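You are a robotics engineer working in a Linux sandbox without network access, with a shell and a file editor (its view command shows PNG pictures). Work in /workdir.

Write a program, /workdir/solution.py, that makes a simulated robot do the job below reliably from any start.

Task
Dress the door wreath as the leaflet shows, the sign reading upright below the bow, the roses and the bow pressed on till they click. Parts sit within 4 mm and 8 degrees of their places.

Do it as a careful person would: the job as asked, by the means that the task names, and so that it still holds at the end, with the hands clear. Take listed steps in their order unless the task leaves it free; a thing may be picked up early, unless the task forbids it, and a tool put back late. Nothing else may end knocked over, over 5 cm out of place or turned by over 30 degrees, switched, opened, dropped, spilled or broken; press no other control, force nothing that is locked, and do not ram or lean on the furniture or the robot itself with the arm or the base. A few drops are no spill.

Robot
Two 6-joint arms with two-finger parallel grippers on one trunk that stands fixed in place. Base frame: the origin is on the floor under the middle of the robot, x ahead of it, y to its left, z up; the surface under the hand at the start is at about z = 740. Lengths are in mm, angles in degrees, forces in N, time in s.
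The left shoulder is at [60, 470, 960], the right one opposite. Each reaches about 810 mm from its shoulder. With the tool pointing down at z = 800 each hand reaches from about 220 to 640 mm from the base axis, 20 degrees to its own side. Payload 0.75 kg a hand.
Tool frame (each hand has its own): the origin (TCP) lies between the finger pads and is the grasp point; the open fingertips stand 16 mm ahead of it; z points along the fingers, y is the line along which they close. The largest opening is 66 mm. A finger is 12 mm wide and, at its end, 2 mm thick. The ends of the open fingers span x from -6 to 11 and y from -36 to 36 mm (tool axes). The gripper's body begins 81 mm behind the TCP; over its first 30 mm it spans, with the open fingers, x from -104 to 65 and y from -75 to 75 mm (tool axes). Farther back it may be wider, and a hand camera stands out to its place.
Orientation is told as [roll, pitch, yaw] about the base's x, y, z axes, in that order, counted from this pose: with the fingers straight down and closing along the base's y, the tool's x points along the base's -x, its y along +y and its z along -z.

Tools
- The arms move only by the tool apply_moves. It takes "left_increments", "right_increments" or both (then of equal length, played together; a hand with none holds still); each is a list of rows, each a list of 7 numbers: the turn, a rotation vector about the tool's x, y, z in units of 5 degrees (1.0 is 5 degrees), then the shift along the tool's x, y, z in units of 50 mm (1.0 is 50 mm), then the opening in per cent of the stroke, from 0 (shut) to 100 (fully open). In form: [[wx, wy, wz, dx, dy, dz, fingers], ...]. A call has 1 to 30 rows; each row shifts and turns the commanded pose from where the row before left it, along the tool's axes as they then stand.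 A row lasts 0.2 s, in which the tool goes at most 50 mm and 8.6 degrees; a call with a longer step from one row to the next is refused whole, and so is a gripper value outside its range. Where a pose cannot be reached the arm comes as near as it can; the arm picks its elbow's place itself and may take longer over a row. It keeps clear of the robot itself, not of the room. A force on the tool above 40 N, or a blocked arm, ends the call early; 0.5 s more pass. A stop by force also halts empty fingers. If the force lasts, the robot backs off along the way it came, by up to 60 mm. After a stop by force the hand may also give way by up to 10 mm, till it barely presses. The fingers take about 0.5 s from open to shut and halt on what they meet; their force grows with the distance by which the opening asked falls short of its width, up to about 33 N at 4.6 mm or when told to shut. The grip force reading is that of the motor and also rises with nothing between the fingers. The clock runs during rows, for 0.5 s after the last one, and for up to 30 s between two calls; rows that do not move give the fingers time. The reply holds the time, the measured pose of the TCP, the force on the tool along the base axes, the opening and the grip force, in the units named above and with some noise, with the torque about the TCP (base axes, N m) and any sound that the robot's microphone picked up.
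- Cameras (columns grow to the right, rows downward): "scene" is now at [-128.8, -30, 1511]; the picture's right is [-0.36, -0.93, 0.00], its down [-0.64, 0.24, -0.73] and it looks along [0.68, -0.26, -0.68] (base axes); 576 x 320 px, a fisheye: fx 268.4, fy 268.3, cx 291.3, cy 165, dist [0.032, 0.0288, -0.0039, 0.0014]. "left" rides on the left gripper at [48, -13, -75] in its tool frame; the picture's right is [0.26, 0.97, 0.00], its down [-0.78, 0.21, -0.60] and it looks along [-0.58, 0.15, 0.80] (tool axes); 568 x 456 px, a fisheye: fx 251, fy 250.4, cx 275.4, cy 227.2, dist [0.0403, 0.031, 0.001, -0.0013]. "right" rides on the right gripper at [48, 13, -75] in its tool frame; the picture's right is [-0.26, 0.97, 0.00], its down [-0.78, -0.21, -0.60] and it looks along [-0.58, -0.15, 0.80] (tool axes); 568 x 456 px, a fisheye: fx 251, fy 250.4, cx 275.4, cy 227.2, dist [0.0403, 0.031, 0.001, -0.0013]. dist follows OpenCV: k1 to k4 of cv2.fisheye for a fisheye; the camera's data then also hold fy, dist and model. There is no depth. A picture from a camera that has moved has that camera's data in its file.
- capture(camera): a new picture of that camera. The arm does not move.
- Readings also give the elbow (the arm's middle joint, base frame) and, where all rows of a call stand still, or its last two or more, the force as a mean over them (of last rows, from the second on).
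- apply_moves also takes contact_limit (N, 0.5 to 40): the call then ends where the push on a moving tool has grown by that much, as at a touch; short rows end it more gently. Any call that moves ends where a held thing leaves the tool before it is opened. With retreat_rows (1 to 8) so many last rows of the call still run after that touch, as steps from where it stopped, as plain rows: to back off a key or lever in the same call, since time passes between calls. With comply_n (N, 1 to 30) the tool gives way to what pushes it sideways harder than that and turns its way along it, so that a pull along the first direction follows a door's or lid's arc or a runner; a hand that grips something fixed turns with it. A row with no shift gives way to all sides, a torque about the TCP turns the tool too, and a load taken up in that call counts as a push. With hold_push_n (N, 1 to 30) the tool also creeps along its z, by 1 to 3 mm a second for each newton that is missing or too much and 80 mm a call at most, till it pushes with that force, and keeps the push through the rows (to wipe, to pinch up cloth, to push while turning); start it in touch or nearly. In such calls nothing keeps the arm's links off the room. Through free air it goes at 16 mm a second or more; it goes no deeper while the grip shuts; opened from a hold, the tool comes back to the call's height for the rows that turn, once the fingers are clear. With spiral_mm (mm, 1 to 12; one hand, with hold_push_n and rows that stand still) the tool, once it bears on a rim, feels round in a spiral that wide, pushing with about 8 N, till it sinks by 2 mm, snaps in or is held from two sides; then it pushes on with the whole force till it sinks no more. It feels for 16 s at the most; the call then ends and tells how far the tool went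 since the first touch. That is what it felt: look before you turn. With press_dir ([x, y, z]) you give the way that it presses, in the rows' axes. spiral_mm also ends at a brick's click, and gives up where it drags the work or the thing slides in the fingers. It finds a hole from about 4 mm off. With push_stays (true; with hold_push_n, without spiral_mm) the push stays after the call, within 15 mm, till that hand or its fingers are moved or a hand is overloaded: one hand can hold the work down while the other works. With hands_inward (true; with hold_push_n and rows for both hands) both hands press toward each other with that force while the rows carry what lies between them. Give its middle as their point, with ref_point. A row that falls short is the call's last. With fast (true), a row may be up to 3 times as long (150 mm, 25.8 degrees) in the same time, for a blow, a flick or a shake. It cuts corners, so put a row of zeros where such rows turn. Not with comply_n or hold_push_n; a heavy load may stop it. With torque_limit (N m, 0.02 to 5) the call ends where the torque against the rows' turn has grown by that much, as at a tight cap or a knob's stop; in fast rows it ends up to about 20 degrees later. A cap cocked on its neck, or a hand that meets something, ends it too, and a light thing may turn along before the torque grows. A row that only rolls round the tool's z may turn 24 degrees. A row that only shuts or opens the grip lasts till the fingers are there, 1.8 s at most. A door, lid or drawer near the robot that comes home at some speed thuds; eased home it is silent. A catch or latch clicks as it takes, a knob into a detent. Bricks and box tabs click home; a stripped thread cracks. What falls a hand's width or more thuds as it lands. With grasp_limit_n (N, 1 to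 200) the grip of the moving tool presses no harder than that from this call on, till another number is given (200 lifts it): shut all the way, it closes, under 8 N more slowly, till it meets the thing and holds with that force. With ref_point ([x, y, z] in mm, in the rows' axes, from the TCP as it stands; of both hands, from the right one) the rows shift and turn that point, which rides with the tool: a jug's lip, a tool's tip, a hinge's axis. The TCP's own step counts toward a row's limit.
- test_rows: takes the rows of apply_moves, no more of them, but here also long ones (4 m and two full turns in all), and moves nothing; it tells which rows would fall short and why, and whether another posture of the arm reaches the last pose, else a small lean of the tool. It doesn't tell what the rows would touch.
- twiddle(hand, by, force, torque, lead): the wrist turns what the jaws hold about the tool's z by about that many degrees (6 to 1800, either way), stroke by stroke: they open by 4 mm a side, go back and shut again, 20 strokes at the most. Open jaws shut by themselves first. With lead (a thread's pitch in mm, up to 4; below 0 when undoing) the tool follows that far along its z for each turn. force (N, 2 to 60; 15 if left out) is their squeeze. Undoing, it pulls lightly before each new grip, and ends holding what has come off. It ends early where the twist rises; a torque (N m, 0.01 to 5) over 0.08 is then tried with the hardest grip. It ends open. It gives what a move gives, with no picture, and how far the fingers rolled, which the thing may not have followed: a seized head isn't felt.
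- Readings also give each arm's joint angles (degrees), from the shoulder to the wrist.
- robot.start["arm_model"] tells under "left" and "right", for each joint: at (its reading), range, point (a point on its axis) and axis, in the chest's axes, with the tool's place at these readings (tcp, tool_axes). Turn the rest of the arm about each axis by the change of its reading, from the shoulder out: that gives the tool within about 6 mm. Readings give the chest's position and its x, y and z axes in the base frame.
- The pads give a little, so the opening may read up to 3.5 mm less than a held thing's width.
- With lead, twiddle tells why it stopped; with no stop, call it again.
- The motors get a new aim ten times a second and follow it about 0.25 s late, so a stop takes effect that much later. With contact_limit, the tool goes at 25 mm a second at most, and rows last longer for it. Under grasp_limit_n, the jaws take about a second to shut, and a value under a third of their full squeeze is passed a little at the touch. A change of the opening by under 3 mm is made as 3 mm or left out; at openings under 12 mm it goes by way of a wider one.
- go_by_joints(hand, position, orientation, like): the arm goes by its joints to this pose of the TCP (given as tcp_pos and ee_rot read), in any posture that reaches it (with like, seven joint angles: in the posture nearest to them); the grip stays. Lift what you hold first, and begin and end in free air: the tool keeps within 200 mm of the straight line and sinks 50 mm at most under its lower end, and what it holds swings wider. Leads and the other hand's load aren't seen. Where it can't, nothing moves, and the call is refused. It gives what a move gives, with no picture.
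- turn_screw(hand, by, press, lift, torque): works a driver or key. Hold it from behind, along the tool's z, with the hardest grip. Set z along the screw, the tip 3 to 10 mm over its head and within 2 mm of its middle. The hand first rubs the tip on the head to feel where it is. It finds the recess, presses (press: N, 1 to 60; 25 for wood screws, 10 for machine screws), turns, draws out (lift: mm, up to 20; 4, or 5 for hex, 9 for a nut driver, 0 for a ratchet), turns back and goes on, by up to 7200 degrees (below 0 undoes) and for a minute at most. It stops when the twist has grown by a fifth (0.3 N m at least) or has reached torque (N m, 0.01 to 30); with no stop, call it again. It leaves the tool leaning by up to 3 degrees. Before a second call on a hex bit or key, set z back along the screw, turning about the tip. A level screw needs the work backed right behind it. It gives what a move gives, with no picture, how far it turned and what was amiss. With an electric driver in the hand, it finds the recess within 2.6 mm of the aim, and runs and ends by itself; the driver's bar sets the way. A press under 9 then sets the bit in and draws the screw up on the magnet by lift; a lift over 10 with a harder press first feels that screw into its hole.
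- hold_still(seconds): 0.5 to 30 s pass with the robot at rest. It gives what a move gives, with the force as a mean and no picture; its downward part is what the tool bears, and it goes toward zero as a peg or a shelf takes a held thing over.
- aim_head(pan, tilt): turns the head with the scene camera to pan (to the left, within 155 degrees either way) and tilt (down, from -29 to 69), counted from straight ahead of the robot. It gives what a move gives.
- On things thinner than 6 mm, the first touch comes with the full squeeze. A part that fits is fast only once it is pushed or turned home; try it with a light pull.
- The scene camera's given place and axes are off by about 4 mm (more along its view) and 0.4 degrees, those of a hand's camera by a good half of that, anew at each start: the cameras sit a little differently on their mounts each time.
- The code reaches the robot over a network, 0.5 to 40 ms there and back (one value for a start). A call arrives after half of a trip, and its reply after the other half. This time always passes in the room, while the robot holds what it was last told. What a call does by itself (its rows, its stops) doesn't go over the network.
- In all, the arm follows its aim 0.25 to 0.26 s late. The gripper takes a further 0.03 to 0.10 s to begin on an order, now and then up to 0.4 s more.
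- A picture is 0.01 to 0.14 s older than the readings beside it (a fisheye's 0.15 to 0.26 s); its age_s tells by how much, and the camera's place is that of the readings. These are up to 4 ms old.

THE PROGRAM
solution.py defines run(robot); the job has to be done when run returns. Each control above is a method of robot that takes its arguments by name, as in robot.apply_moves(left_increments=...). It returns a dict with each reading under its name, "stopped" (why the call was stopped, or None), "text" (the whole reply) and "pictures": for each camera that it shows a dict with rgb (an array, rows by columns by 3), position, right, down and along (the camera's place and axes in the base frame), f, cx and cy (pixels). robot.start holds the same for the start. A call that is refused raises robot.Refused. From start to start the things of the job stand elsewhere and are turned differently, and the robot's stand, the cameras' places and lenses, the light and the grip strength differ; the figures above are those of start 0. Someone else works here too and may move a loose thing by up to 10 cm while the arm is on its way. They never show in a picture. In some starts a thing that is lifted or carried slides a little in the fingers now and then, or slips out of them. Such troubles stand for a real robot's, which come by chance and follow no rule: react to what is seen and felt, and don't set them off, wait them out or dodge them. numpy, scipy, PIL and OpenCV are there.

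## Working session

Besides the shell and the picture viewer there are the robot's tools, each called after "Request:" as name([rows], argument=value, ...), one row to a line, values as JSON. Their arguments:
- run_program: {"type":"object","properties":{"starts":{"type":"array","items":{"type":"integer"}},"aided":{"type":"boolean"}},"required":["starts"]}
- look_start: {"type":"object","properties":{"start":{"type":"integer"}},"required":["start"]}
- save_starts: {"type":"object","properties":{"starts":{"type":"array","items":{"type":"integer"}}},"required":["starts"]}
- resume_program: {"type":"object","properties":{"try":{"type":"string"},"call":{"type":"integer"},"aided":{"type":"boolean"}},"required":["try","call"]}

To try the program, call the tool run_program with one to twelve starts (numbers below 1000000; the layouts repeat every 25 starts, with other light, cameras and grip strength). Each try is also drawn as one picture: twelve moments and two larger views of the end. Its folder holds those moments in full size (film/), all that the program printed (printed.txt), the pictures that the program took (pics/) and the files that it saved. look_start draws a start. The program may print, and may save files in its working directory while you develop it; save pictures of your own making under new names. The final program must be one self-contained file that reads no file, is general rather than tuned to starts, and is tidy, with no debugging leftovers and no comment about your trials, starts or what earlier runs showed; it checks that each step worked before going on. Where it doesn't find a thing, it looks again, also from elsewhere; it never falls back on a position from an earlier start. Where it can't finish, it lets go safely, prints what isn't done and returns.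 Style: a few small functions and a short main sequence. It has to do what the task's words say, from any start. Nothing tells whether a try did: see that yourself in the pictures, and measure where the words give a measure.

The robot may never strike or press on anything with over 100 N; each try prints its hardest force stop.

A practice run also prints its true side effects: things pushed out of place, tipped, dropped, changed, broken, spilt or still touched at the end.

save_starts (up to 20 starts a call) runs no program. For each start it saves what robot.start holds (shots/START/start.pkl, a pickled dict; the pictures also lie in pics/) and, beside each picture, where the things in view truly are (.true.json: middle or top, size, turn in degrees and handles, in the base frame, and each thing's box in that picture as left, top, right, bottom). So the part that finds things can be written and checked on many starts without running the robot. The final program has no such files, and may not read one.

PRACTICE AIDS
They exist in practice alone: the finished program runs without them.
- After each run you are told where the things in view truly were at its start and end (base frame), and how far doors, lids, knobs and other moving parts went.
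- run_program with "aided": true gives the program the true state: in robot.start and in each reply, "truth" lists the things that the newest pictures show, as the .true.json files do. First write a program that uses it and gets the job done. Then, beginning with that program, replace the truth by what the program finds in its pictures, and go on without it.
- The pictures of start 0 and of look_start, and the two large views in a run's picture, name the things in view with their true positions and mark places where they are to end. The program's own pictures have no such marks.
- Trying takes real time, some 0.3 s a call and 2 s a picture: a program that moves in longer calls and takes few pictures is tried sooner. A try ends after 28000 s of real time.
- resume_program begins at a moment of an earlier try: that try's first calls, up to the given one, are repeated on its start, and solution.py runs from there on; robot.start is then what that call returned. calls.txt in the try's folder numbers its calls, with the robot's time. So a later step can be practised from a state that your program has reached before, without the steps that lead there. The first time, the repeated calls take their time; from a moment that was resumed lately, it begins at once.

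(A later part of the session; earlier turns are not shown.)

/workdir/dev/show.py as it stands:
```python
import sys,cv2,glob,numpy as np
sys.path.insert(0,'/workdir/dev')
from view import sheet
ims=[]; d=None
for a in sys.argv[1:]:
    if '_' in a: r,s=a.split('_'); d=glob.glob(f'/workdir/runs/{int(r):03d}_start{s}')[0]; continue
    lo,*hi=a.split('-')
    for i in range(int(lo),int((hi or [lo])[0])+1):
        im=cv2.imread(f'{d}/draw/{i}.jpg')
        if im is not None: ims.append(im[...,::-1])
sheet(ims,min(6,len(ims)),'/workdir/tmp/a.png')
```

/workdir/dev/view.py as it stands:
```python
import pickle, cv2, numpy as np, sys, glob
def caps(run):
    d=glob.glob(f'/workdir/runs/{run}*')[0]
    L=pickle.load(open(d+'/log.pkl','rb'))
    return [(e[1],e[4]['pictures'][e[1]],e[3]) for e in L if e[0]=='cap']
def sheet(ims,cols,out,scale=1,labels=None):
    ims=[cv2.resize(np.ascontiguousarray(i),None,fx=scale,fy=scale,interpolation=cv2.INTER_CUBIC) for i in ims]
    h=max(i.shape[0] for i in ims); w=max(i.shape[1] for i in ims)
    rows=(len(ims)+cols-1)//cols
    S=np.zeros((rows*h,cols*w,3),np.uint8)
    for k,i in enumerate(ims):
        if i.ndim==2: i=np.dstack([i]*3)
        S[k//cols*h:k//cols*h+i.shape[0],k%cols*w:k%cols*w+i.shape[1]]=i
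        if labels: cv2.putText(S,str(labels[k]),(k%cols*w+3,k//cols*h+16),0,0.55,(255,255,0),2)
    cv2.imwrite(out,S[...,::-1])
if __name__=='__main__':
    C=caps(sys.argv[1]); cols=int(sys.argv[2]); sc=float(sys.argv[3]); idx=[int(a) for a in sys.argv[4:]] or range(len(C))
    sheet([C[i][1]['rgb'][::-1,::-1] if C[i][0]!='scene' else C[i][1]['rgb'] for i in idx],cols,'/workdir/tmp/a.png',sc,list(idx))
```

View /workdir/runs/022_start7/film.png

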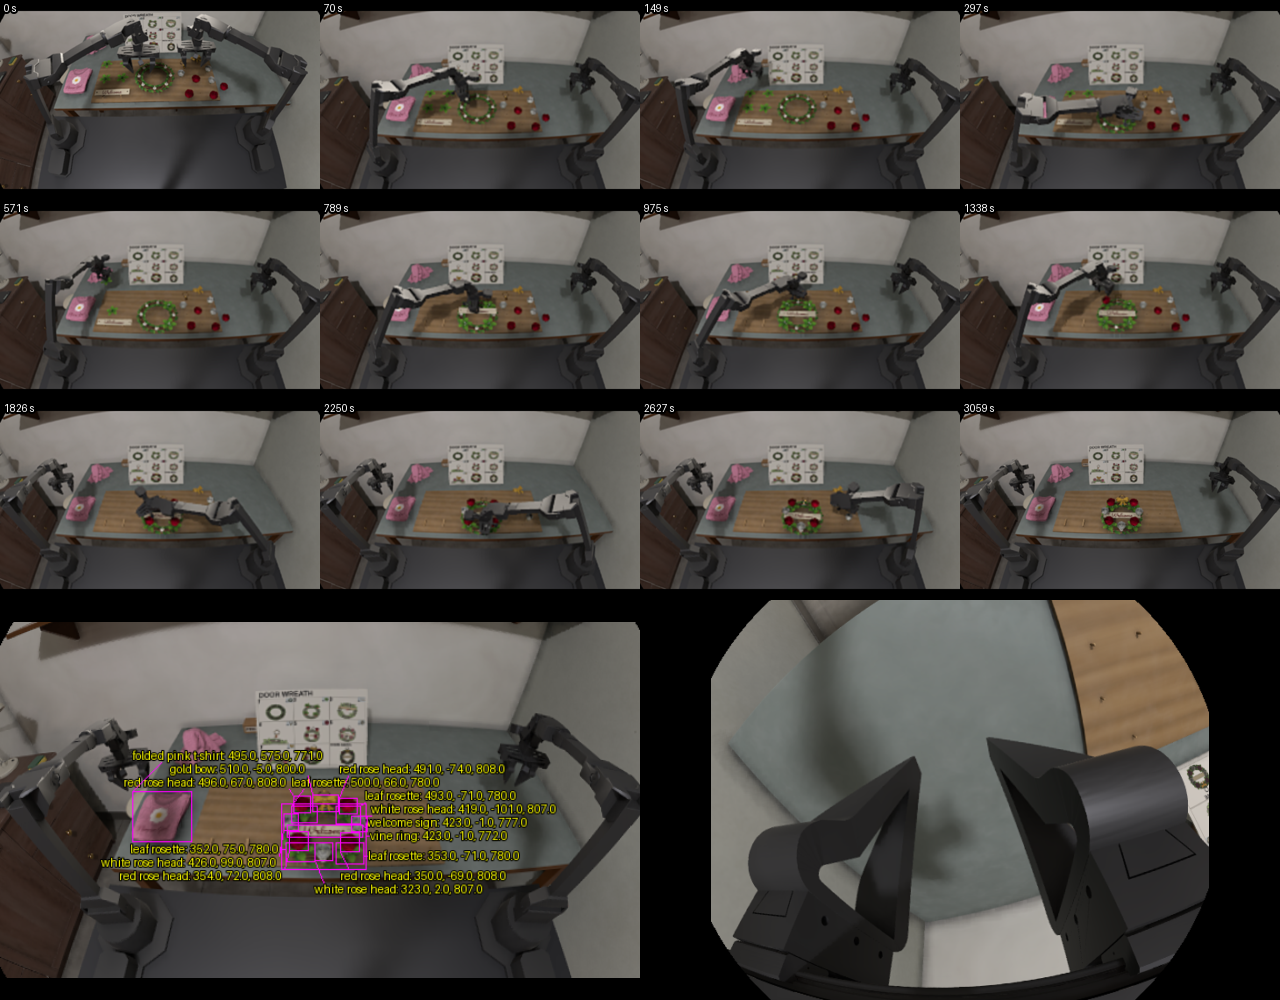

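```bash
cd /workdir; wc runs/022_start7/notes.txt; tail -1 runs/022_start7/notes.txt; head -75 runs/022_start7/notes.txt | tr -s ' ' | cut -c1-190
```

```text
  761  9786 52086 runs/022_start7/notes.txt
[2536] real time 1846.3522522449493 cpu 155.307694939 pictures 491
[5] scene [489. 34. 775.] 0.19
[47] scene [489. 34. 775.] 0.19
[47] calibrate right [ 0.2 0.4 -0.8 0.1 1. -1. -1.7 -0.8 -1.7 -0.1 0. 0. -0.2 0.2 0.1] [0.6 0.6 0.6 0.5 0.6 0.6 0.7 0.7 0.6] [488.4 33.3 775. ]
[91] scene [489. 34. 775.] 0.19
[91] calibrate left [-0.6 -0.2 0.3 1.7 -0.7 -2.4 0. -0.1 1.9 -0.3 0. 0. -0. 0. 0.1] [0.7 0.6 0.6 0.6 0.6 0.6 0.6 0.7 0.6] [491.8 30. 775. ]
[128] board [494.4 32.3 749. ] 0.01
[128] ring 0.64 [488.9 33.7 775.2] 0.2 [0.4 0.4 0.2] ringerr [-1.1 3.7] 0.2 #1
[128] note right [('red', 407, -405, 0.98), ('red', 458, -222, 0.97), ('red', 335, -318, 0.94), ('red', 344, -168, 0.93), ('bow', 653, -273, 0.98), ('whi', 554, -327, 0.88), ('whi', 503, -13
[128] ring 0.69 [488.8 32.7 774.9] -0.1 [-0.1 -0.9 -0.3] ringerr [-1.2 2.7] -0.1 #2
[128] note left [('lea', 644, 243, 0.83), ('lea', 647, 387, 0.82), ('lea', 500, 249, 0.81), ('lea', 500, 369, 0.79), ('sig', 377, 297, 0.79)]
[128] pull 4 [-65. 0.1 0. ] left 1.71
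[133] ring 0.6 [487.7 33.4 775.3] 0.1 [-1.1 0.6 0.4] ringerr [-2.3 3.4] 0.1 #3
[139] grab peg 3.8 [-0.1 -0.8 1. ] [53. 41.1 78.5 1.1 46.1 -6.5]
[155] ring 0.68 [427.3 32.4 774.8] -1.3 [ 4.6 -1. -0.5] ringerr [-1.7 3.4] -0.3 #4
[155] reach leaf rosette (5,) left [1.0192989263239536, 1.225284926877547]
[173] ring 0.67 [427.5 32. 775.3] -1.5 [ 0.2 -0.4 0.6] ringerr [-1.5 3. ] -0.5 #5
[173] note left [('lea', 644, 243, 0.83), ('lea', 647, 387, 0.82), ('lea', 500, 249, 0.8), ('lea', 500, 369, 0.78), ('sig', 377, 297, 0.8)]
[187] inspect leaf rosette 0.49 [498.9 248. 750. ] 0 75 parterr [-1. 2.9 1. ] T 0 yaw 0 #8
[187] plan leaf rosette 1 left 2.0
[194] last look leaf rosette 0.49 [-0.5 0.4 0.4] parterr [-1.6 3.3 1.4] T 0 yaw 0 #9
[200] grab leaf rosette 15.0 [ 2.4 -1.2 -0.5] [ 24. 37.5 93.6 14. 38. -48.7]
[203] in_hand leaf rosette [0.53] [-2. 0.2 0.6] [-0. 1.6 -1.7] #10
[203] goal 0 1.3
[207] in_hand leaf rosette [0.5] [-0.3 0.1 -0.4] [-0.5 -1.6 -0.1] #11
[207] ring 0.42 [426.2 32.9 775.3] -1.4 [-1.4 0.9 -0.1] ringerr [-2.8 3.9] -0.4 #12
[210] in_hand leaf rosette [0.49] [ 0.2 -0. 0.1] [0.1 0.9 0. ] #13
[210] aim 0.47 [-0.6 -0. 0.2] ringerr [-3.7 4.1] -0.2 parterr [-1.9 4.1 0.5] T 0 yaw 1 #14
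[213] hover [ 0.5 0.3 25.4] [59.7 46. 65.9 1.1 52.4 -9. ] TRUE [-2. 0.8 25. ] tilt 1 yaw 0
[214] sink 2.41
[215] home True [0.7 0.5 0.7]
[235] ring 0.6 [426.9 32.7 774.5] -1.2 [ 1.5 -0.4 -1.1] ringerr [-2.1 3.7] -0.2 #15
[235] check leaf rosette 0.47 [-0.1 -0.1 -0.2] 0.7 -0.2 ringerr [-2.1 3.7] -0.2 parterr [-1.5 3.1 -1.2] T 0 yaw 0 #18
[235] reach leaf rosette (7,) left [1.3334389749852196, 1.9410781708654479]
[254] ring 0.68 [427.5 31.6 775.1] -1.4 [ 0.7 -1.1 0.6] ringerr [-1.5 2.6] -0.4 #19
[254] note left [('lea', 641, 243, 0.82), ('lea', 644, 387, 0.81), ('lea', 500, 369, 0.78), ('sig', 377, 297, 0.79)]
[268] inspect leaf rosette 0.49 [637.9 243.8 750.1] 0 45 parterr [-0.7 2.9 1.1] T 0 yaw 0 #22
[268] plan leaf rosette 1 left 3.1
[275] last look leaf rosette 0.5 [-1.1 0.1 -1. ] parterr [-1.8 3. 0.1] T 0 yaw 0 #23
[279] grab leaf rosette 15.0 [-0.1 0.2 -0.2] [ 27.5 51.1 72.5 -36.9 30.8 59. ]
[282] in_hand leaf rosette [0.47] [-1.2 0.3 -0.7] [ 1.1 -0.5 2. ] #24
[282] goal 0 2.1
[286] in_hand leaf rosette [0.53] [ 0.3 -0.1 -0.5] [0.1 0.2 0.1] #25
[286] ring 0.57 [426.4 31.8 775.2] -1.5 [-1.2 0.2 0.1] ringerr [-2.6 2.8] -0.5 #26
[289] in_hand leaf rosette [0.45] [ 0. 0. -0.1] [-0.2 -0.1 -0.2] #27
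[289] aim 0.49 [ 0.6 0.1 -0.8] ringerr [-2.5 2.5] -0.2 parterr [-1.8 3.6 0.3] T 0 yaw 0 #28
[291] hover [ 0.2 0.5 25.5] [ 52. 54.7 54.5 -12.4 37.6 20.2] TRUE [ 0. -1.4 25. ] tilt 0 yaw 0
[292] sink 0.67
[293] home False [ 2.7 -1.6 9.7]
[297] in_hand leaf rosette [0.32, 0.45, 0.21, 0.22, 0.45] [ 0.8 -0.1 -0.9] [ 0. 8.8 -1.3] #29
[297] aim 0.37 [ 0.2 -0.1 -0.1] ringerr [-3.5 4.2] 0.0 parterr [-3. 4.5 6.9] T 10 yaw 0 #30
[300] hover [ 0.5 0.1 26.2] [ 52.5 51. 65.9 -24.1 22.4 30. ] TRUE [-1. 0.6 25. ] tilt 1 yaw 0
[301] sink 1.58
[302] home True [0.2 0.2 2.4]
[321] ring 0.62 [428.3 30.8 774.7] -1.4 [ 1.8 -0.4 0.3] ringerr [-1.7 2.8] -0.4 #31
[321] check leaf rosette 0.43 [-0.2 -0.3 -0.3] 0.1 -1.4 ringerr [-1.7 2.8] -0.4 parterr [-1.3 3.4 -0.5] T 0 yaw 0 #34
[321] reach leaf rosette (3,) left [1.5052297045223377, 0.9217807342327091]
[339] ring 0.67 [428.8 30.6 775.3] -1.5 [ 0.5 -0.2 0.6] ringerr [-1.2 2.6] -0.5 #35
[339] note left [('lea', 647, 387, 0.82), ('lea', 500, 369, 0.78), ('sig', 377, 297, 0.79)]
[353] inspect leaf rosette 0.51 [499.5 368. 750. ] 0 -22 parterr [-0.3 3.3 1. ] T 0 yaw 0 #38
[353] plan leaf rosette 1 left 1.5
[360] last look leaf rosette 0.51 [-0.5 -0.2 1.4] parterr [-0.8 3.2 2.4] T 0 yaw 0 #39
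[367] grab leaf rosette 14.4 [-1.3 0.3 -1.6] [14. 36.7 93.5 -1.7 49.9 6.3]
[370] in_hand leaf rosette [0.54] [0.4 0.4 0.1] [-0.1 0.9 -1.5] #40
[370] goal 0 1.0
[374] in_hand leaf rosette [0.42] [-0.2 0.2 0.4] [ 0.1 -1.6 -0.4] #41
[374] ring 0.21 [429. 31.7 775. ] -1.1 [ 0.2 1.1 -0.3] ringerr [-1. 3.7] -0.1 #42
[374] TROUBLE the ring is not in sight
[382] in_hand leaf rosette [0.53] [ 0.2 -0.2 -0. ] [0.3 1.8 0.1] #43
[394] reach leaf rosette (3,) left [1.502586624288517, 0.9086362472017676]
[412] ring 0.67 [428.6 30.7 775. ] -1.6 [-0.3 0.1 -0.3] ringerr [-1.4 2.7] -0.6 #44
[412] note left [('lea', 647, 387, 0.83), ('lea', 476, 333, 0.79), ('sig', 377, 297, 0.8)]
[426] inspect leaf rosette 0.51 [641.4 386.6 750.3] 0 -6 parterr [-0.7 2.2 1.3] T 0 yaw 0 #47
[426] plan leaf rosette 1 left 2.1
[433] last look leaf rosette 0.53 [-0.9 0.2 1.3] parterr [-1.6 2.4 2.6] T 0 yaw 0 #48
[440] grab leaf rosette 15.0 [-0.6 0.1 -1.3] [ 8. 51.7 64.8 2.3 49.5 -10.1]
```

```bash
cd /workdir; cat > dev/n.sh <<'E'
#!/bin/bash
# usage: n.sh run start from to [regex]
awk -v a=$3 -v b=$4 'match($0,/^\[[0-9]+\]/){n=substr($0,2,RLENGTH-2)+0} n>=a&&n<=b' /workdir/runs/$(printf %03d $1)_start$2/notes.txt | tr -s ' ' | sed 's/\[ /[/g; s/ \]/]/g; s/hanging loop/loop/; s/leaf rosette/rosette/; s/\. / /g; s/\.\]/]/g' | grep -E "${5:-.}" | cut -c1-${W:-170}
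E
chmod +x dev/n.sh; dev/n.sh 22 7 600 1200 'sign|loop|hover|sink|home|TROU|pull|plan|goal' | head -90
```

```text
[604] last look sign 0.76 [-0.4 0.6 0.6] parterr [-1.3 4.2 0.8] T 0 yaw 0 #78
[609] grab sign 39.0 [-0.7 1.6 -1.4] [21.9 23.1 122.3 25 32.1 -88.3]
[612] in_hand sign [0.73] [0.9 0.2 0.3] [0.3 -0.1 -0.2] #79
[612] goal 0 0.6
[616] in_hand sign [0.62] [0.2 -0.2 -1] [-0 -0.1 0.1] #80
[621] in_hand sign [0.74] [0 0.1 0.4] [-0.5 0.1 0.1] #82
[625] hover [-0.5 0.2 25.3] [47 48.6 62.5 10.7 59.9 -47.8] TRUE [-1 -1 25] tilt 1 yaw 0
[626] sink 2.43
[627] home True [1.5 0.3 2]
[647] check sign 0.76 [0.1 -0.4 0] 2.1 0.1 ringerr [-0.7 2.5] 0.3 parterr [-1.6 3.1 -0.1] T 0 yaw 0 #87
[647] reach loop (0,) right [2.1067936123942355, 1.70433747103401]
[680] inspect loop 0.53 [580 -166.8 749.1] 0 0 parterr [-0.5 3.2 1.1] T 1 yaw 0 #91
[680] plan loop 1 right 4.3
[687] last look loop 0.38 [-0.2 -0.1 0.2] parterr [-0.7 3.1 1.3] T 1 yaw -1 #92
[692] grab loop 14.7 [-0.5 0.1 0.7] [23.3 47.3 80.6 44.7 28.5 -69.2]
[695] in_hand loop [0.47] [-2.2 0.5 0.3] [0.5 -2.6 -2.6] #93
[695] goal 0 2.6
[699] in_hand loop [0.4, 0.37, 0.39, 0.39, 0.38] [0 0.1 -0.1] [0.2 -0.9 -0.1] #94
[702] in_hand loop [0.38, 0.37, 0.38, 0.33, 0.33] [-0 0 -0.2] [-0.4 -0.1 0.4] #96
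[710] hover [-0.3 0 24.2] [44 59.1 44.4 10.8 46 -17.1] TRUE [1.6 0.5 20] tilt 3 yaw 2
[711] sink -0.15
[712] home True [-1.4 -1.8 -0.1]
[729] check loop 0.36 [-1 -0.9 0.2] 8.6 -4.2 ringerr [-0.9 3.3] 0.1 parterr [-1.7 2.4 12.9] T 9 yaw 1 #101
[729] plan loop 1 left 3.1
[736] last look loop 0.34 [0.2 3.2 0.5] parterr [-1.4 5.6 13.4] T 9 yaw -3 #102
[740] grab loop 14.6 [-0.4 -0.4 0.4] [42.4 53.8 58.6 4.7 39.8 1.9]
[743] in_hand loop [0.13, 0.07, 0.14, 0.08, 0.13] [1.5 -1 1.9] [1.3 -0.7 -1.5] #103
[743] goal 0 1.4
[747] in_hand loop [0.22, 0.22, 0.22, 0.21, 0.22] [0.1 0 0.6] [0.1 -1.1 -0.1] #104
[751] in_hand loop [0.32, 0.3, 0.32, 0.3, 0.3] [-0.3 0.1 0.8] [-0.1 -2.2 0.4] #106
[756] hover [-0.5 0.1 25.2] [46.3 50.4 61.1 -14.1 39.4 24.9] TRUE [0.7 -1 25] tilt 0 yaw -5
[757] sink 5.4
[758] home False [1.8 -0.8 3.8]
[762] in_hand loop [0.27, 0.29, 0.27, 0.27, 0.22] [-0.2 0.2 -0.7] [-2.7 -6.6 -3.6] #108
[768] hover [0.1 0.6 25.9] [45 54.7 50.7 -6.9 50.7 14]
[769] sink 1.7
[770] home False [1.8 -1.7 7.6]
[774] in_hand loop [0.26, 0.25, 0.2, 0.23, 0.19] [0.3 -0.3 -1.4] [-0.3 -2.5 -1.4] #110
[777] hover [0.2 0.2 26.5] [44.5 58.8 42 -5.1 57.6 10.9]
[778] sink 2.27
[779] home False [0.5 -1.9 5.1]
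[784] in_hand loop [0.19, 0.21, 0.16, 0.22, 0.16] [0.8 0.7 -1.8] [-1 1.5 1.7] #112
[790] hover [-0.3 0.3 24.5] [44.8 57.1 45.7 -5.5 55.6 11.4]
[791] sink 9.76
[795] in_hand loop [0.2, 0.19, 0.17, 0.18, 0.16] [0.2 0.1 -1.1] [-0.4 0.6 -0.1] #114
[801] hover [0.3 0.1 24.8] [44 56.7 46.4 -4.6 54.9 9.7]
[802] sink 2.12
[803] home False [-0.3 1.3 3.8]
[808] in_hand loop [0.17, 0.21, 0.22, 0.17, 0.16] [0.7 0.8 -2.8] [-1.8 -1.2 0.2] #116
[813] hover [0.3 0.2 24.4] [44.6 57.8 44.4 -6.1 55.9 12.6]
[814] sink 3.91
[815] home False [3.5 1.9 4.3]
[819] in_hand loop [0.17, 0.16, 0.15, 0.19, 0.19] [-0.5 0.1 0.3] [-0.7 -0.8 -0.6] #118
[822] hover [-0 0.1 26.5] [44.1 60.6 38.3 -5.5 59.6 11]
[823] sink 6.33
[827] in_hand loop [0.21, 0.21, 0.15, 0.18, 0.22] [-0.3 0.3 0.3] [-1.5 0.9 -1.2] #120
[833] hover [-0.1 -0.1 28] [44.1 55.2 49.1 -4.5 52.7 9.3]
[834] sink 11.06
[835] TROUBLE the loop would not go onto its peg
[843] in_hand loop [0.15, 0.16, 0.18, 0.16, 0.27] [2.2 0.5 -2] [-1.6 26.6 1.7] #122
[855] reach loop (0,) left [2.0818471318437455, 1.627685881157846]
[925] inspect loop 0.5 [538.1 237.7 749.7] 0 -44 parterr [-1.2 2.8 1.7] T 1 yaw 0 #128
[925] plan loop 1 left 3.2
[932] last look loop 0.4 [-0.4 1.3 0.4] parterr [-1.6 4.1 2] T 1 yaw 0 #129
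[936] grab loop 14.9 [-0.8 0.3 -0.2] [16.6 44 85.3 39.3 45.2 -89.1]
[939] in_hand loop [0.31, 0.34, 0.35, 0.33, 0.25] [-0.1 0.3 1.1] [-0.9 5.8 -1.8] #130
[939] goal 0 2.0
[943] in_hand loop [0.34, 0.33, 0.35, 0.34, 0.3] [-0.4 0.1 0.9] [0.4 -1.2 0.8] #131
[947] in_hand loop [0.29, 0.3, 0.31, 0.32, 0.28] [-0.1 0.3 1.7] [-0.8 2.7 -0.4] #133
[950] hover [-0.2 -0.3 26.6] [44.1 47 69.9 -7.1 26.9 11.4] TRUE [-2.5 0.8 28] tilt 6 yaw -1
[951] sink 1.92
[952] home True [0.9 -0.2 1.9]
[972] check loop 0.35 [-1.4 1.9 -2.3] 3.5 -4.1 ringerr [-2.6 2.4] 0.2 parterr [-3.5 5.3 7.7] T 9 yaw -2 #138
[1006] plan red rose 1 left 3.7
[1022] goal 0 1.0
[1033] hover [0.5 0 14.7] [26.9 44.2 79 60.9 50.4 -100.7] TRUE [0.1 -4.5 12.5] tilt 2 yaw -2
[1034] sink 10.16
[1041] hover [0.3 -0.4 14.8] [26.4 44.3 79.5 62.6 50.9 -101.9] TRUE [0.1 -3.5 12.5] tilt 2 yaw -2
[1042] sink 7.55
[1052] hover [-0 0.1 14.3] [26.7 44.7 78.9 62.8 50.9 -101.8] TRUE [-1.1 -4.2 12.5] tilt 2 yaw -1
[1053] sink 9.71
[1059] hover [-0.4 -0.1 15.5] [26 44.3 79.6 63.3 51.8 -103.8] TRUE [-3.1 1.8 14.5] tilt 0 yaw -2
[1060] sink 1.93
[1064] home True [1 -1.7 -0]
[1118] plan red rose 1 right 1.4
[1136] goal 0 0.6
[1149] hover [0 -0.6 13.3] [61.5 49.9 58.8 -0.1 41.2 0.2] TRUE [1.5 0.1 11.5] tilt 2 yaw 1
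[1150] sink 4.97
[1153] home True [0.3 -0.8 0.1]
```

```bash
cd /workdir; python3 dev/show.py 22_7 92-104 129-133; dev/n.sh 22 7 980 1160 'inspect|last|grab|in_hand|aim|ring |press|>>' | head -50
```

```text
[992] ring 0.69 [436.6 32.6 775] -0.9 [0.2 0.2 0.2] ringerr [-2.4 2.6] 0.1 #139
[1006] inspect red rose 0.62 [342.4 -167.9 749] 2 52 parterr [-0.6 2.1 -0] T 0 yaw -2 #142
[1014] last look red rose 0.47 [-1.6 1.4 -0.7] parterr [-2.2 3.5 -0.7] T 0 yaw -2 #143
[1019] grab red rose 51.0 [0.2 -0.6 2.2] [64.6 59.7 57.5 22.4 17.9 -27.1]
[1022] in_hand red rose [0.56] [1.3 -0.2 -3.7] [-1.2 4.3 -0.5] #144
[1026] in_hand red rose [0.53] [0.3 -0.1 -0.5] [-1 0.6 -1.3] #145
[1026] ring 0.65 [436.3 32.6 775.9] -0.9 [-0.3 -0.1 0.9] ringerr [-2.7 2.6] 0.1 #146
[1030] in_hand red rose [0.52] [0 -0.1 0] [-1.2 -0.1 -1.1] #147
[1030] aim 0.34 [0.5 -0.4 -0.5] ringerr [-2.5 2.5] -0.2 parterr [-2.4 6.6 2.7] T 3 yaw 1 #148
[1038] in_hand red rose [0.5] [0.2 -0 -0.3] [-0.1 0.8 0.2] #149
[1038] aim 0.33 [0.3 1.7 0] ringerr [-1.6 3.6] 0.3 parterr [-1.9 6.7 2.1] T 1 yaw 2 #150
[1047] in_hand red rose [0.49] [0.1 -0 -0.2] [-0.3 0.2 -0.6] #151
[1047] aim 0.33 [-0.1 -0.7 -0.1] ringerr [-1.7 3.9] 1.3 parterr [-2.2 7.1 2.1] T 2 yaw 2 #152
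[1057] in_hand red rose [0.51] [0.1 -0.1 0] [-0.3 0.9 -0.7] #153
[1057] aim 0.33 [0.8 -0.7 0.1] ringerr [-2.2 4.5] 1.0 parterr [-2.3 6.5 1.6] T 1 yaw 3 #154
[1061] press 10 False [1.2 -1.5 1.3]
[1062] press 14 False [1.3 -1.5 1.1]
[1063] >> ['heard: snap'] None
[1063] press 18 True [1.1 -1.5 -0]
[1084] ring 0.65 [437.7 31 775.3] -1.3 [-0.2 -1.5 -0.1] ringerr [-1.3 2] -0.3 #155
[1104] ring 0.68 [437.5 31.7 775.4] -1.5 [-0.2 0.7 0.1] ringerr [-1.5 2.7] -0.5 #159
[1118] inspect red rose 0.62 [455.7 -224.4 748.9] 1 -4 parterr [0.7 3.6 -0.1] T 0 yaw -3 #162
[1125] last look red rose 0.55 [0.1 -1.3 0.4] parterr [0.8 2.3 0.3] T 0 yaw 3 #163
[1133] grab red rose 51.7 [0.8 -1 1.6] [19.6 33.4 102.8 44.4 43.1 -109.9]
[1136] in_hand red rose [0.51] [0.3 2.2 -3.3] [0.5 1.4 4.2] #164
[1140] in_hand red rose [0.51] [0.2 -0.3 0.1] [-1.1 -0.4 -2.7] #165
[1140] ring 0.55 [435.7 31.6 775.4] -1.2 [-1.8 -0.1 0] ringerr [-3.3 2.6] -0.2 #166
[1144] in_hand red rose [0.48] [-1.1 -0.6 1.2] [2.2 -1.8 1.7] #167
[1144] aim 0.35 [0.7 -0.4 0.1] ringerr [-2.5 2.3] -0.1 parterr [-2.5 2.3 1.5] T 1 yaw -1 #168
[1151] press 10 False [0.7 -0.5 0.6]
[1152] >> ['heard: snap'] None
[1152] press 14 True [0.5 -0.9 0.1]
```

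View /workdir/tmp/a.png

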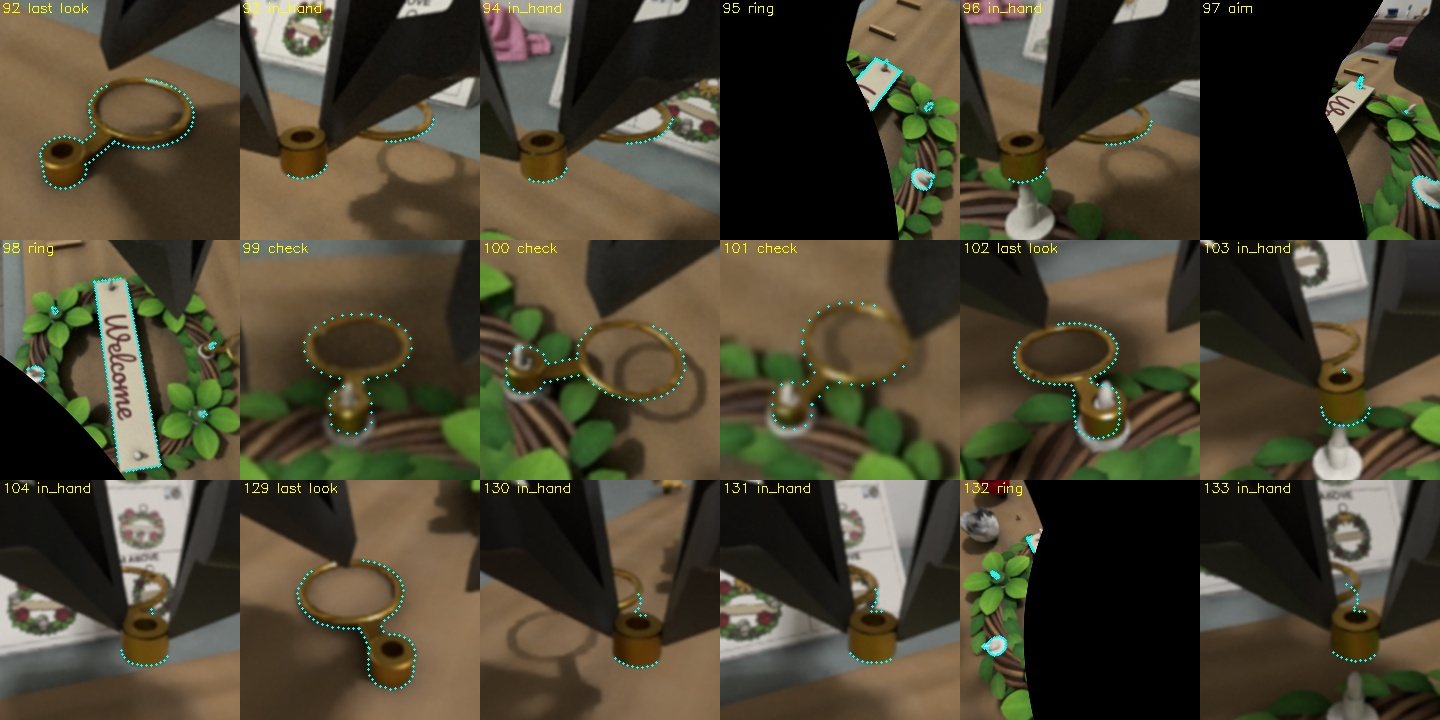

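```bash
cd /workdir; W=150 dev/n.sh 22 7 1200 2536 'hover|sink|home|TROU|pull|plan|goal|check|stopped|reach|grab' | sed 's/ringerr.*parterr/parterr/' | awk '/sink/{printf " S%s",$3; next} /hover/{sub(/hover \[[^]]*\] /,"h"); sub(/tilt/,"t")} {printf "\n%s",$0}' | cut -c1-150 | head -120
```

```text
[1206] plan red rose 1 right 1.3
[1218] grab red rose 52.0 [-0.7 -0.1 0.3] [14.7 22.2 124.1 31.6 50 -136.5]
[1221] goal 0 0.5
[1238] h[43.6 52.5 48.7 0.6 62.5 -5.5] TRUE [-1.5 -2.1 13.5] t 12 yaw -3 S7.44
[1250] h[44.3 52.3 50 -0.8 60.3 -4.1] TRUE [-2.5 1.9 8.5] t 15 yaw 2 S6.02
[1257] h[44.3 54.1 46.4 -0.5 62.8 -2.2] TRUE [-0.5 5.9 9.5] t 15 yaw 0 S4.99
[1264] home True [0.6 -7 -4.5]
[1284] check red rose 0.56 [1.3 1 -0.4] 2.2 -2.2 parterr [-1 3.7 -0.4] T 0 yaw 2 #192
[1284] reach red rose (5,) right [0.20453493412849258, 0.30210191837766076]
[1317] plan red rose 1 right 0.9
[1328] grab red rose 51.2 [-0.2 -0 -0.4] [12.1 23 119.4 -3.6 38.6 -0.7]
[1331] goal 0 0.2
[1340] h[53.1 41.1 71 3.5 63.8 9.5] TRUE [0.9 1.5 9.5] t 7 yaw -3 S3.21
[1347] home True [-0.2 0.6 -1.9]
[1367] check red rose 0.51 [0.3 -0.5 -0] 0.9 -2.1 parterr [-1.3 1.9 -0.7] T 0 yaw 0 #206
[1367] reach white rose (2,) right [3.2882402357231637, 0.301286814050678]
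[1367] pull 5 [-18.2 -17.1 0] right 3.11
[1378] grab red rose 52.3 [0.4 -0.3 0.1] [54.5 38.4 79.4 0.4 51.3 -3]
[1394] pull 6 [-0.7 -20 0] right 2.65
[1404] grab peg 4.0 [-0.1 -0.8 -0.8] [46.6 42.4 75.2 0.7 57 -4]
[1452] plan white rose 1 right 2.2
[1463] grab white rose 44.6 [0.6 -0 -0.4] [25.7 48.1 75.1 41.6 54.8 -99.9]
[1466] goal 0 1.7
[1478] h[62.1 53.7 55.8 -27.5 37.1 36] TRUE [2.5 1.1 9.5] t 6 yaw 1 S10.62
[1485] h[62.4 54.3 53.2 -26.3 41.2 34.2] TRUE [-0.5 -0.9 12.5] t 6 yaw 1 S2.99
[1492] home False [-1.5 1.7 -1.1]
[1498] h[61.8 54.9 51.7 -22.9 42.1 31] TRUE [1.5 -1.9 11.5] t 5 yaw 2 S6.55
[1506] h[62 57.6 44.1 -19.4 51.7 27.2] TRUE [-3.5 -4.9 13.5] t 8 yaw 1 S2.33
[1513] home False [-5.4 -5.3 -9.8]
[1522] TROUBLE the right arm stopped short: out of reach
[1542] reach white rose (2,) right [1.234763488474687, 0.3336668754453547]
[1574] plan white rose 1 right 2.2
[1586] grab white rose 44.6 [1.9 0.2 1.8] [4.1 32.7 106.7 44.3 54.1 -130.9]
[1589] goal 0 2.0
[1600] h[63.8 53.8 57.6 -41.5 35.7 49.8] TRUE [4.8 1.1 9.5] t 10 yaw -2 S5.73
[1609] h[63 51.6 63.3 -44.9 28.3 55.7] TRUE [3.8 2.1 8.5] t 12 yaw -2 S3.63
[1616] home False [0.7 1.2 0.8]
[1627] h[62.8 50.9 66.7 -54.8 23.6 65.6] TRUE [6.8 4.1 7.5] t 14 yaw -2 S5.03
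[1633] >> [] stopped in row 2 (right hand): the force on the tool passed its limit at 43 N (the readings are from after the stop); the commanded pose 
[1633] TROUBLE the right arm stopped short: stopped in row 2 (right hand): the force on the tool passed its limit at 43 N (the readings are from after
[1654] reach white rose (2,) right [1.3119298436460554, 0.3283658619770882]
[1686] plan white rose 1 right 2.2
[1698] grab white rose 45.3 [-1.3 -0 -1] [29.1 39.1 95.4 -53.2 44.1 110.5]
[1701] goal 0 1.8
[1713] h[62.5 53 57.9 -30.7 34.7 42.7] TRUE [-0.2 2.1 11.5] t 5 yaw 0 S2.09
[1717] home True [-0.8 -0.8 -0.6]
[1735] check white rose 0.48 [0.5 -0.2 0.3] 0.9 -1.1 parterr [-1.8 2.5 -0.7] T 0 yaw 0 #258
[1735] reach white rose (4,) right [0.2653647487504218, 0.27701660844249587]
[1767] plan white rose 1 right 0.6
[1779] grab white rose 45.3 [1 0.4 0] [32.3 38.2 88 -5.4 44.1 21.5]
[1782] goal 0 0.2
[1792] h[64.9 40.2 73.8 -11.3 57 -13.7] TRUE [2.9 -1.2 9.5] t 11 yaw -1 S8.13
[1801] h[64.8 39.3 74.9 -10.8 56 -13.2] TRUE [0.9 -2.2 12.5] t 11 yaw -2 S6.58
[1810] h[64.6 38.6 76.3 -10.7 53.5 -12.2] TRUE [1.9 -0.2 12.5] t 11 yaw -3 S6.21
[1819] h[63.2 34.5 84.6 -6.7 43.7 -15.6] TRUE [-1.1 -5.2 12.5] t 8 yaw -3 S6.56
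[1827] h[63.4 34.5 84.4 -6.5 42.8 -13.8] TRUE [-2.2 -2 14.5] t 8 yaw -3 S1.42
[1834] home False [-2 -2.3 -5.8]
[1843] h[62.9 36.5 80.4 -6.5 48.2 -15.7] TRUE [4.9 -2.2 14.5] t 7 yaw -3 S1.01
[1850] home False [-1.2 -22.2 -29.1]
[1859] h[65.2 43.1 67.8 -11 62 -7.6] TRUE [3.9 10.8 12.5] t 42 yaw 0 S1.9
[1866] home False [0.8 -19.8 -27]
[1874] h[65.5 40.5 72.9 -11 59.3 -6.6] TRUE [-6.2 -3 30.5] t 92 yaw 2 S-0.02
[1881] home False [-9.5 -20.1 -34.9]
[1882] TROUBLE the white rose would not go onto its peg
[1902] reach white rose (4,) right [0.26080307130308816, 0.2736796831580252]
[1934] plan white rose 1 right 0.9
[1944] grab white rose 44.5 [0.8 -2.1 -0.9] [26.7 23.9 115.3 0.6 34.5 5.7]
[1947] goal 0 0.2
[1961] h[61.6 42.1 69.5 0.4 61.6 -17.5] TRUE [0.9 1.8 12.5] t 2 yaw -2 S2.48
[1964] home True [-2.2 -0.4 0.7]
[1984] check white rose 0.42 [0.8 0.3 0.5] 1.3 1.6 parterr [-0.9 3.6 -1.1] T 0 yaw 3 #297
[1984] reach white rose (6,) right [0.3379602390268806, 1.1547776439689903]
[2017] plan white rose 1 right 3.0
[2031] grab white rose 44.5 [2 0.7 3.9] [39.6 29.2 107.1 -10.1 35.2 -148.1]
[2034] goal 0 1.4
[2044] h[30.7 33.3 107.4 88.4 45 -144] TRUE [3 12.8 5.5] t 15 yaw 2 S1.16
[2051] home False [-0.6 5 -2.5]
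[2059] h[30.8 33.4 107.6 89.4 44.9 -143.7] TRUE [3 13.8 5.5] t 14 yaw 1 S-0.63
[2066] home False [-1.7 4.8 -3.7]
[2072] h[31.2 32.8 107.8 88.7 43.6 -147.2] TRUE [4 14.8 7.5] t 16 yaw -2 S-1.62
[2079] home False [-1.5 3.7 -4.4]
[2086] h[29.3 33.5 107.1 86.5 47 -149.7] TRUE [6 5.8 7.5] t 18 yaw 2 S1.19
[2093] home False [2.8 2.7 -1.9]
[2099] h[29.2 33.4 106.3 84.2 48 -145.8] TRUE [4 6.8 10.5] t 15 yaw 2 S0.3
[2106] home False [2.8 3.9 -2.9]
[2113] h[26.4 38.1 100.3 82.1 56.8 -140] TRUE [13 7.8 11.5] t 12 yaw 2 S0.77
[2120] home False [2.4 1.5 -8.9]
[2131] h[26.9 39.3 97.7 79.1 58.6 -132.1] TRUE [8 12.8 11.5] t 9 yaw 2 S-0.88
[2138] home False [4.9 0.2 -8.1]
[2148] h[26 38.6 98.7 78.3 58.8 -130.4] TRUE [9 3.8 12.5] t 8 yaw 1 S-0.96
[2155] home False [4.6 -1.9 -8.1]
[2156] TROUBLE the white rose would not go onto its peg
[2177] reach white rose (6,) right [0.3307746937996312, 1.2140349300123836]
[2209] plan white rose 1 right 0.8
[2220] grab white rose 45.3 [-1.2 -0.5 -0.3] [27.6 25.9 111.2 -0.8 41.6 17.7]
[2223] goal 0 0.2
[2233] h[44.3 44.3 65.2 5 77.7 33.7] TRUE [-2.3 0.6 11.5] t 10 yaw 2 S7.79
[2244] h[42.8 45.1 64.1 8.5 79.3 32.2] TRUE [-2.3 -1.4 8.5] t 14 yaw 2 S0.31
[2251] home False [-7.2 -0.7 -4.2]
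[2257] h[41.9 47.4 60.8 9.5 81.6 31.5] TRUE [3.7 -0.4 12.5] t 3 yaw 1 S2.19
[2261] home True [-0.5 -0.8 -0.1]
[2281] check white rose 0.38 [0.3 -0.7 0.9] 0.6 1.6 parterr [-0.3 2.4 0.4] T 0 yaw 2 #348
[2281] reach bow (0,) right [1.3705450276960338, 3.0483178907426183]
[2314] plan bow 1 right 8.7
[2327] grab bow 13.1 [0.2 -0.8 -1.1] [9.4 61.8 47.1 35.3 60.2 -119.9]
[2330] goal 0 2.2
[2343] h[37.1 54.7 51.8 33.2 54.4 -68] TRUE [-2.8 3.2 11.5] t 3 yaw 5 S10.37
[2358] h[37.2 54.7 52.2 34 53.8 -68.7] TRUE [-4.8 4.2 9.5] t 3 yaw 5 S2.87
[2365] home False [-2.7 2.5 1.7]
[2372] h[36 57 49.4 39.6 56.5 -71] TRUE [-4.8 9.2 8.5] t 6 yaw 5 S2.12
[2379] home False [-2.3 2.5 1.4]
[2386] h[35.8 56 50.6 37.7 57 -69.7] TRUE [-4.8 1.2 10.5] t 4 yaw 5 S10.5
[2394] h[36 56 51.9 40.7 55 -73.3] TRUE [-7.9 4.7 7.5] t 6 yaw 5 S2.94
[2401] home False [0.2 1.2 1.8]
[2409] h[35.8 57.1 48.2 37.4 57 -69.6] TRUE [1.1 1.4 11.5] t 4 yaw 4 S6.75
[2416] h[36.5 58.2 46.9 38.4 56.9 -70.6] TRUE [-4.9 11.7 9.5] t 5 yaw 5 S2.4
[2423] home False [0.5 3.9 -1.2]
[2429] h[34.5 54.9 56.3 47.8 51.9 -83.1] TRUE [-5 -0.7 9.5] t 4 yaw 6 S10.62
[2431] TROUBLE the bow would not go onto its peg
```

```bash
cd /workdir; W=150 dev/n.sh 22 7 1200 2360 'in_hand|last look|inspect' | awk '($1~/\[(120|121|122|123|131|132|133|145|146|147|176|177|178|201|202|203|204|231|232|233|234)[0-9]\]/)' | sed 's/ rose//' | cut -c1-120
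```

```text
[1206] inspect red 0.6 [331.3 -316 749.6] 1 -112 parterr [0.3 2 0.6] T 0 yaw -1 #176
[1213] last look red 0.48 [-0.5 0.2 -0.1] parterr [-0.3 2.2 0.5] T 0 yaw 0 #177
[1221] in_hand red [0.52] [-3.9 2 3.4] [-2.4 -6.6 2.1] #178
[1225] in_hand red [0.49] [-1.2 -0.3 1.4] [0 -2.2 -1.9] #179
[1228] in_hand red [0.48] [-0.5 -0.2 0.3] [0.2 -1.2 -2.4] #181
[1317] inspect red 0.59 [402.6 -404.6 741.1] 1 101 parterr [0.6 1.4 1.1] T 0 yaw 0 #196
[1324] last look red 0.4 [0.1 -1 -0.6] parterr [0.7 0.4 0.5] T 0 yaw 0 #197
[1331] in_hand red [0.43] [3.4 -1.7 -1.4] [3.7 4 0.6] #198
[1335] in_hand red [0.43] [-0.2 0 0] [0.3 -0.8 1.2] #199
[1338] in_hand red [0.42, 0.4, 0.42, 0.42, 0.42] [-0 0.1 0.3] [-0.2 0.3 0.3] #201
[1452] inspect white 0.51 [502.7 -135.2 750.2] 0 0 parterr [-0.3 2.8 1.2] T 0 yaw 0 #214
[1459] last look white 0.35 [-0.6 -0.9 0.4] parterr [-0.9 1.9 1.6] T 0 yaw 1 #215
[1466] in_hand white [0.33, 0.32, 0.32, 0.34, 0.32] [1.4 3.2 -3.3] [-2.8 2.1 2.8] #216
[1470] in_hand white [0.3, 0.28, 0.29, 0.24, 0.26] [-0.4 -1.5 1] [2.4 -1.2 -1.4] #217
[1474] in_hand white [0.23, 0.22, 0.23, 0.27, 0.21] [0.6 2.3 -0.7] [-2.4 2.9 2.8] #219
[1767] inspect white 0.52 [492.1 -209.2 748.6] 1 -3 parterr [1.1 2.8 -0.4] T 0 yaw 3 #262
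[1774] last look white 0.47 [-0.7 -0.1 1.1] parterr [0.4 2.6 0.7] T 0 yaw -3 #263
[1782] in_hand white [0.49] [-2 5.8 -0.5] [-10.1 -2.3 0.2] #264
[1786] in_hand white [0.42, 0.41, 0.42, 0.4, 0.41] [-0.7 1.2 0.3] [-2.4 -1.4 -0.9] #265
[2017] inspect white 0.56 [438.2 -196.8 752.9] 55 -156 parterr [16.2 7.2 21.9] T 57 yaw 0 #301
[2024] last look white 0.33 [-0.8 -1.1 1.7] parterr [15.4 6.1 23.6] T 57 yaw 0 #302
[2034] in_hand white [0.38, 0.38, 0.36, 0.33, 0.38] [2.1 1.1 -3.4] [-1.1 3.2 -1.7] #303
[2038] in_hand white [0.32, 0.28, 0.33, 0.32, 0.31] [2.1 1.1 -5.4] [-1.5 5.4 1.6] #304
[2042] in_hand white [0.21, 0.27, 0.18, 0.2, 0.2] [1.9 5.1 -6.9] [-4.5 3.4 9.7] #306
[2314] inspect bow 0.51 [665.6 -262.3 750.9] 1 31 parterr [1.4 3.4 1.9] T 0 yaw -1 #352
[2321] last look bow 0.42 [-0.5 -0.5 0.3] parterr [0.9 2.9 2.2] T 0 yaw -1 #353
[2330] in_hand bow [0.41, 0.4, 0.17, 0.41, 0.35] [-0.4 -1.1 -1.7] [2 8.2 3.5] #354
[2334] in_hand bow [0.44] [0.4 -0.5 -0] [1 0.6 0.6] #355
[2339] in_hand bow [0.35, 0.35, 0.35, 0.35, 0.23] [0.7 0.3 -0.7] [-1.1 0.9 1.2] #357
[2349] in_hand bow [0.35, 0.35, 0.35, 0.35, 0.21] [0.5 0.6 0] [-0.9 0.8 -0] #359
```

```bash
cd /workdir; python3 dev/show.py 22_7 144 147 178 181 198 201 216 217 219 264 265 267 303 304 306 354 355 357
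```

```text
(no output)
```

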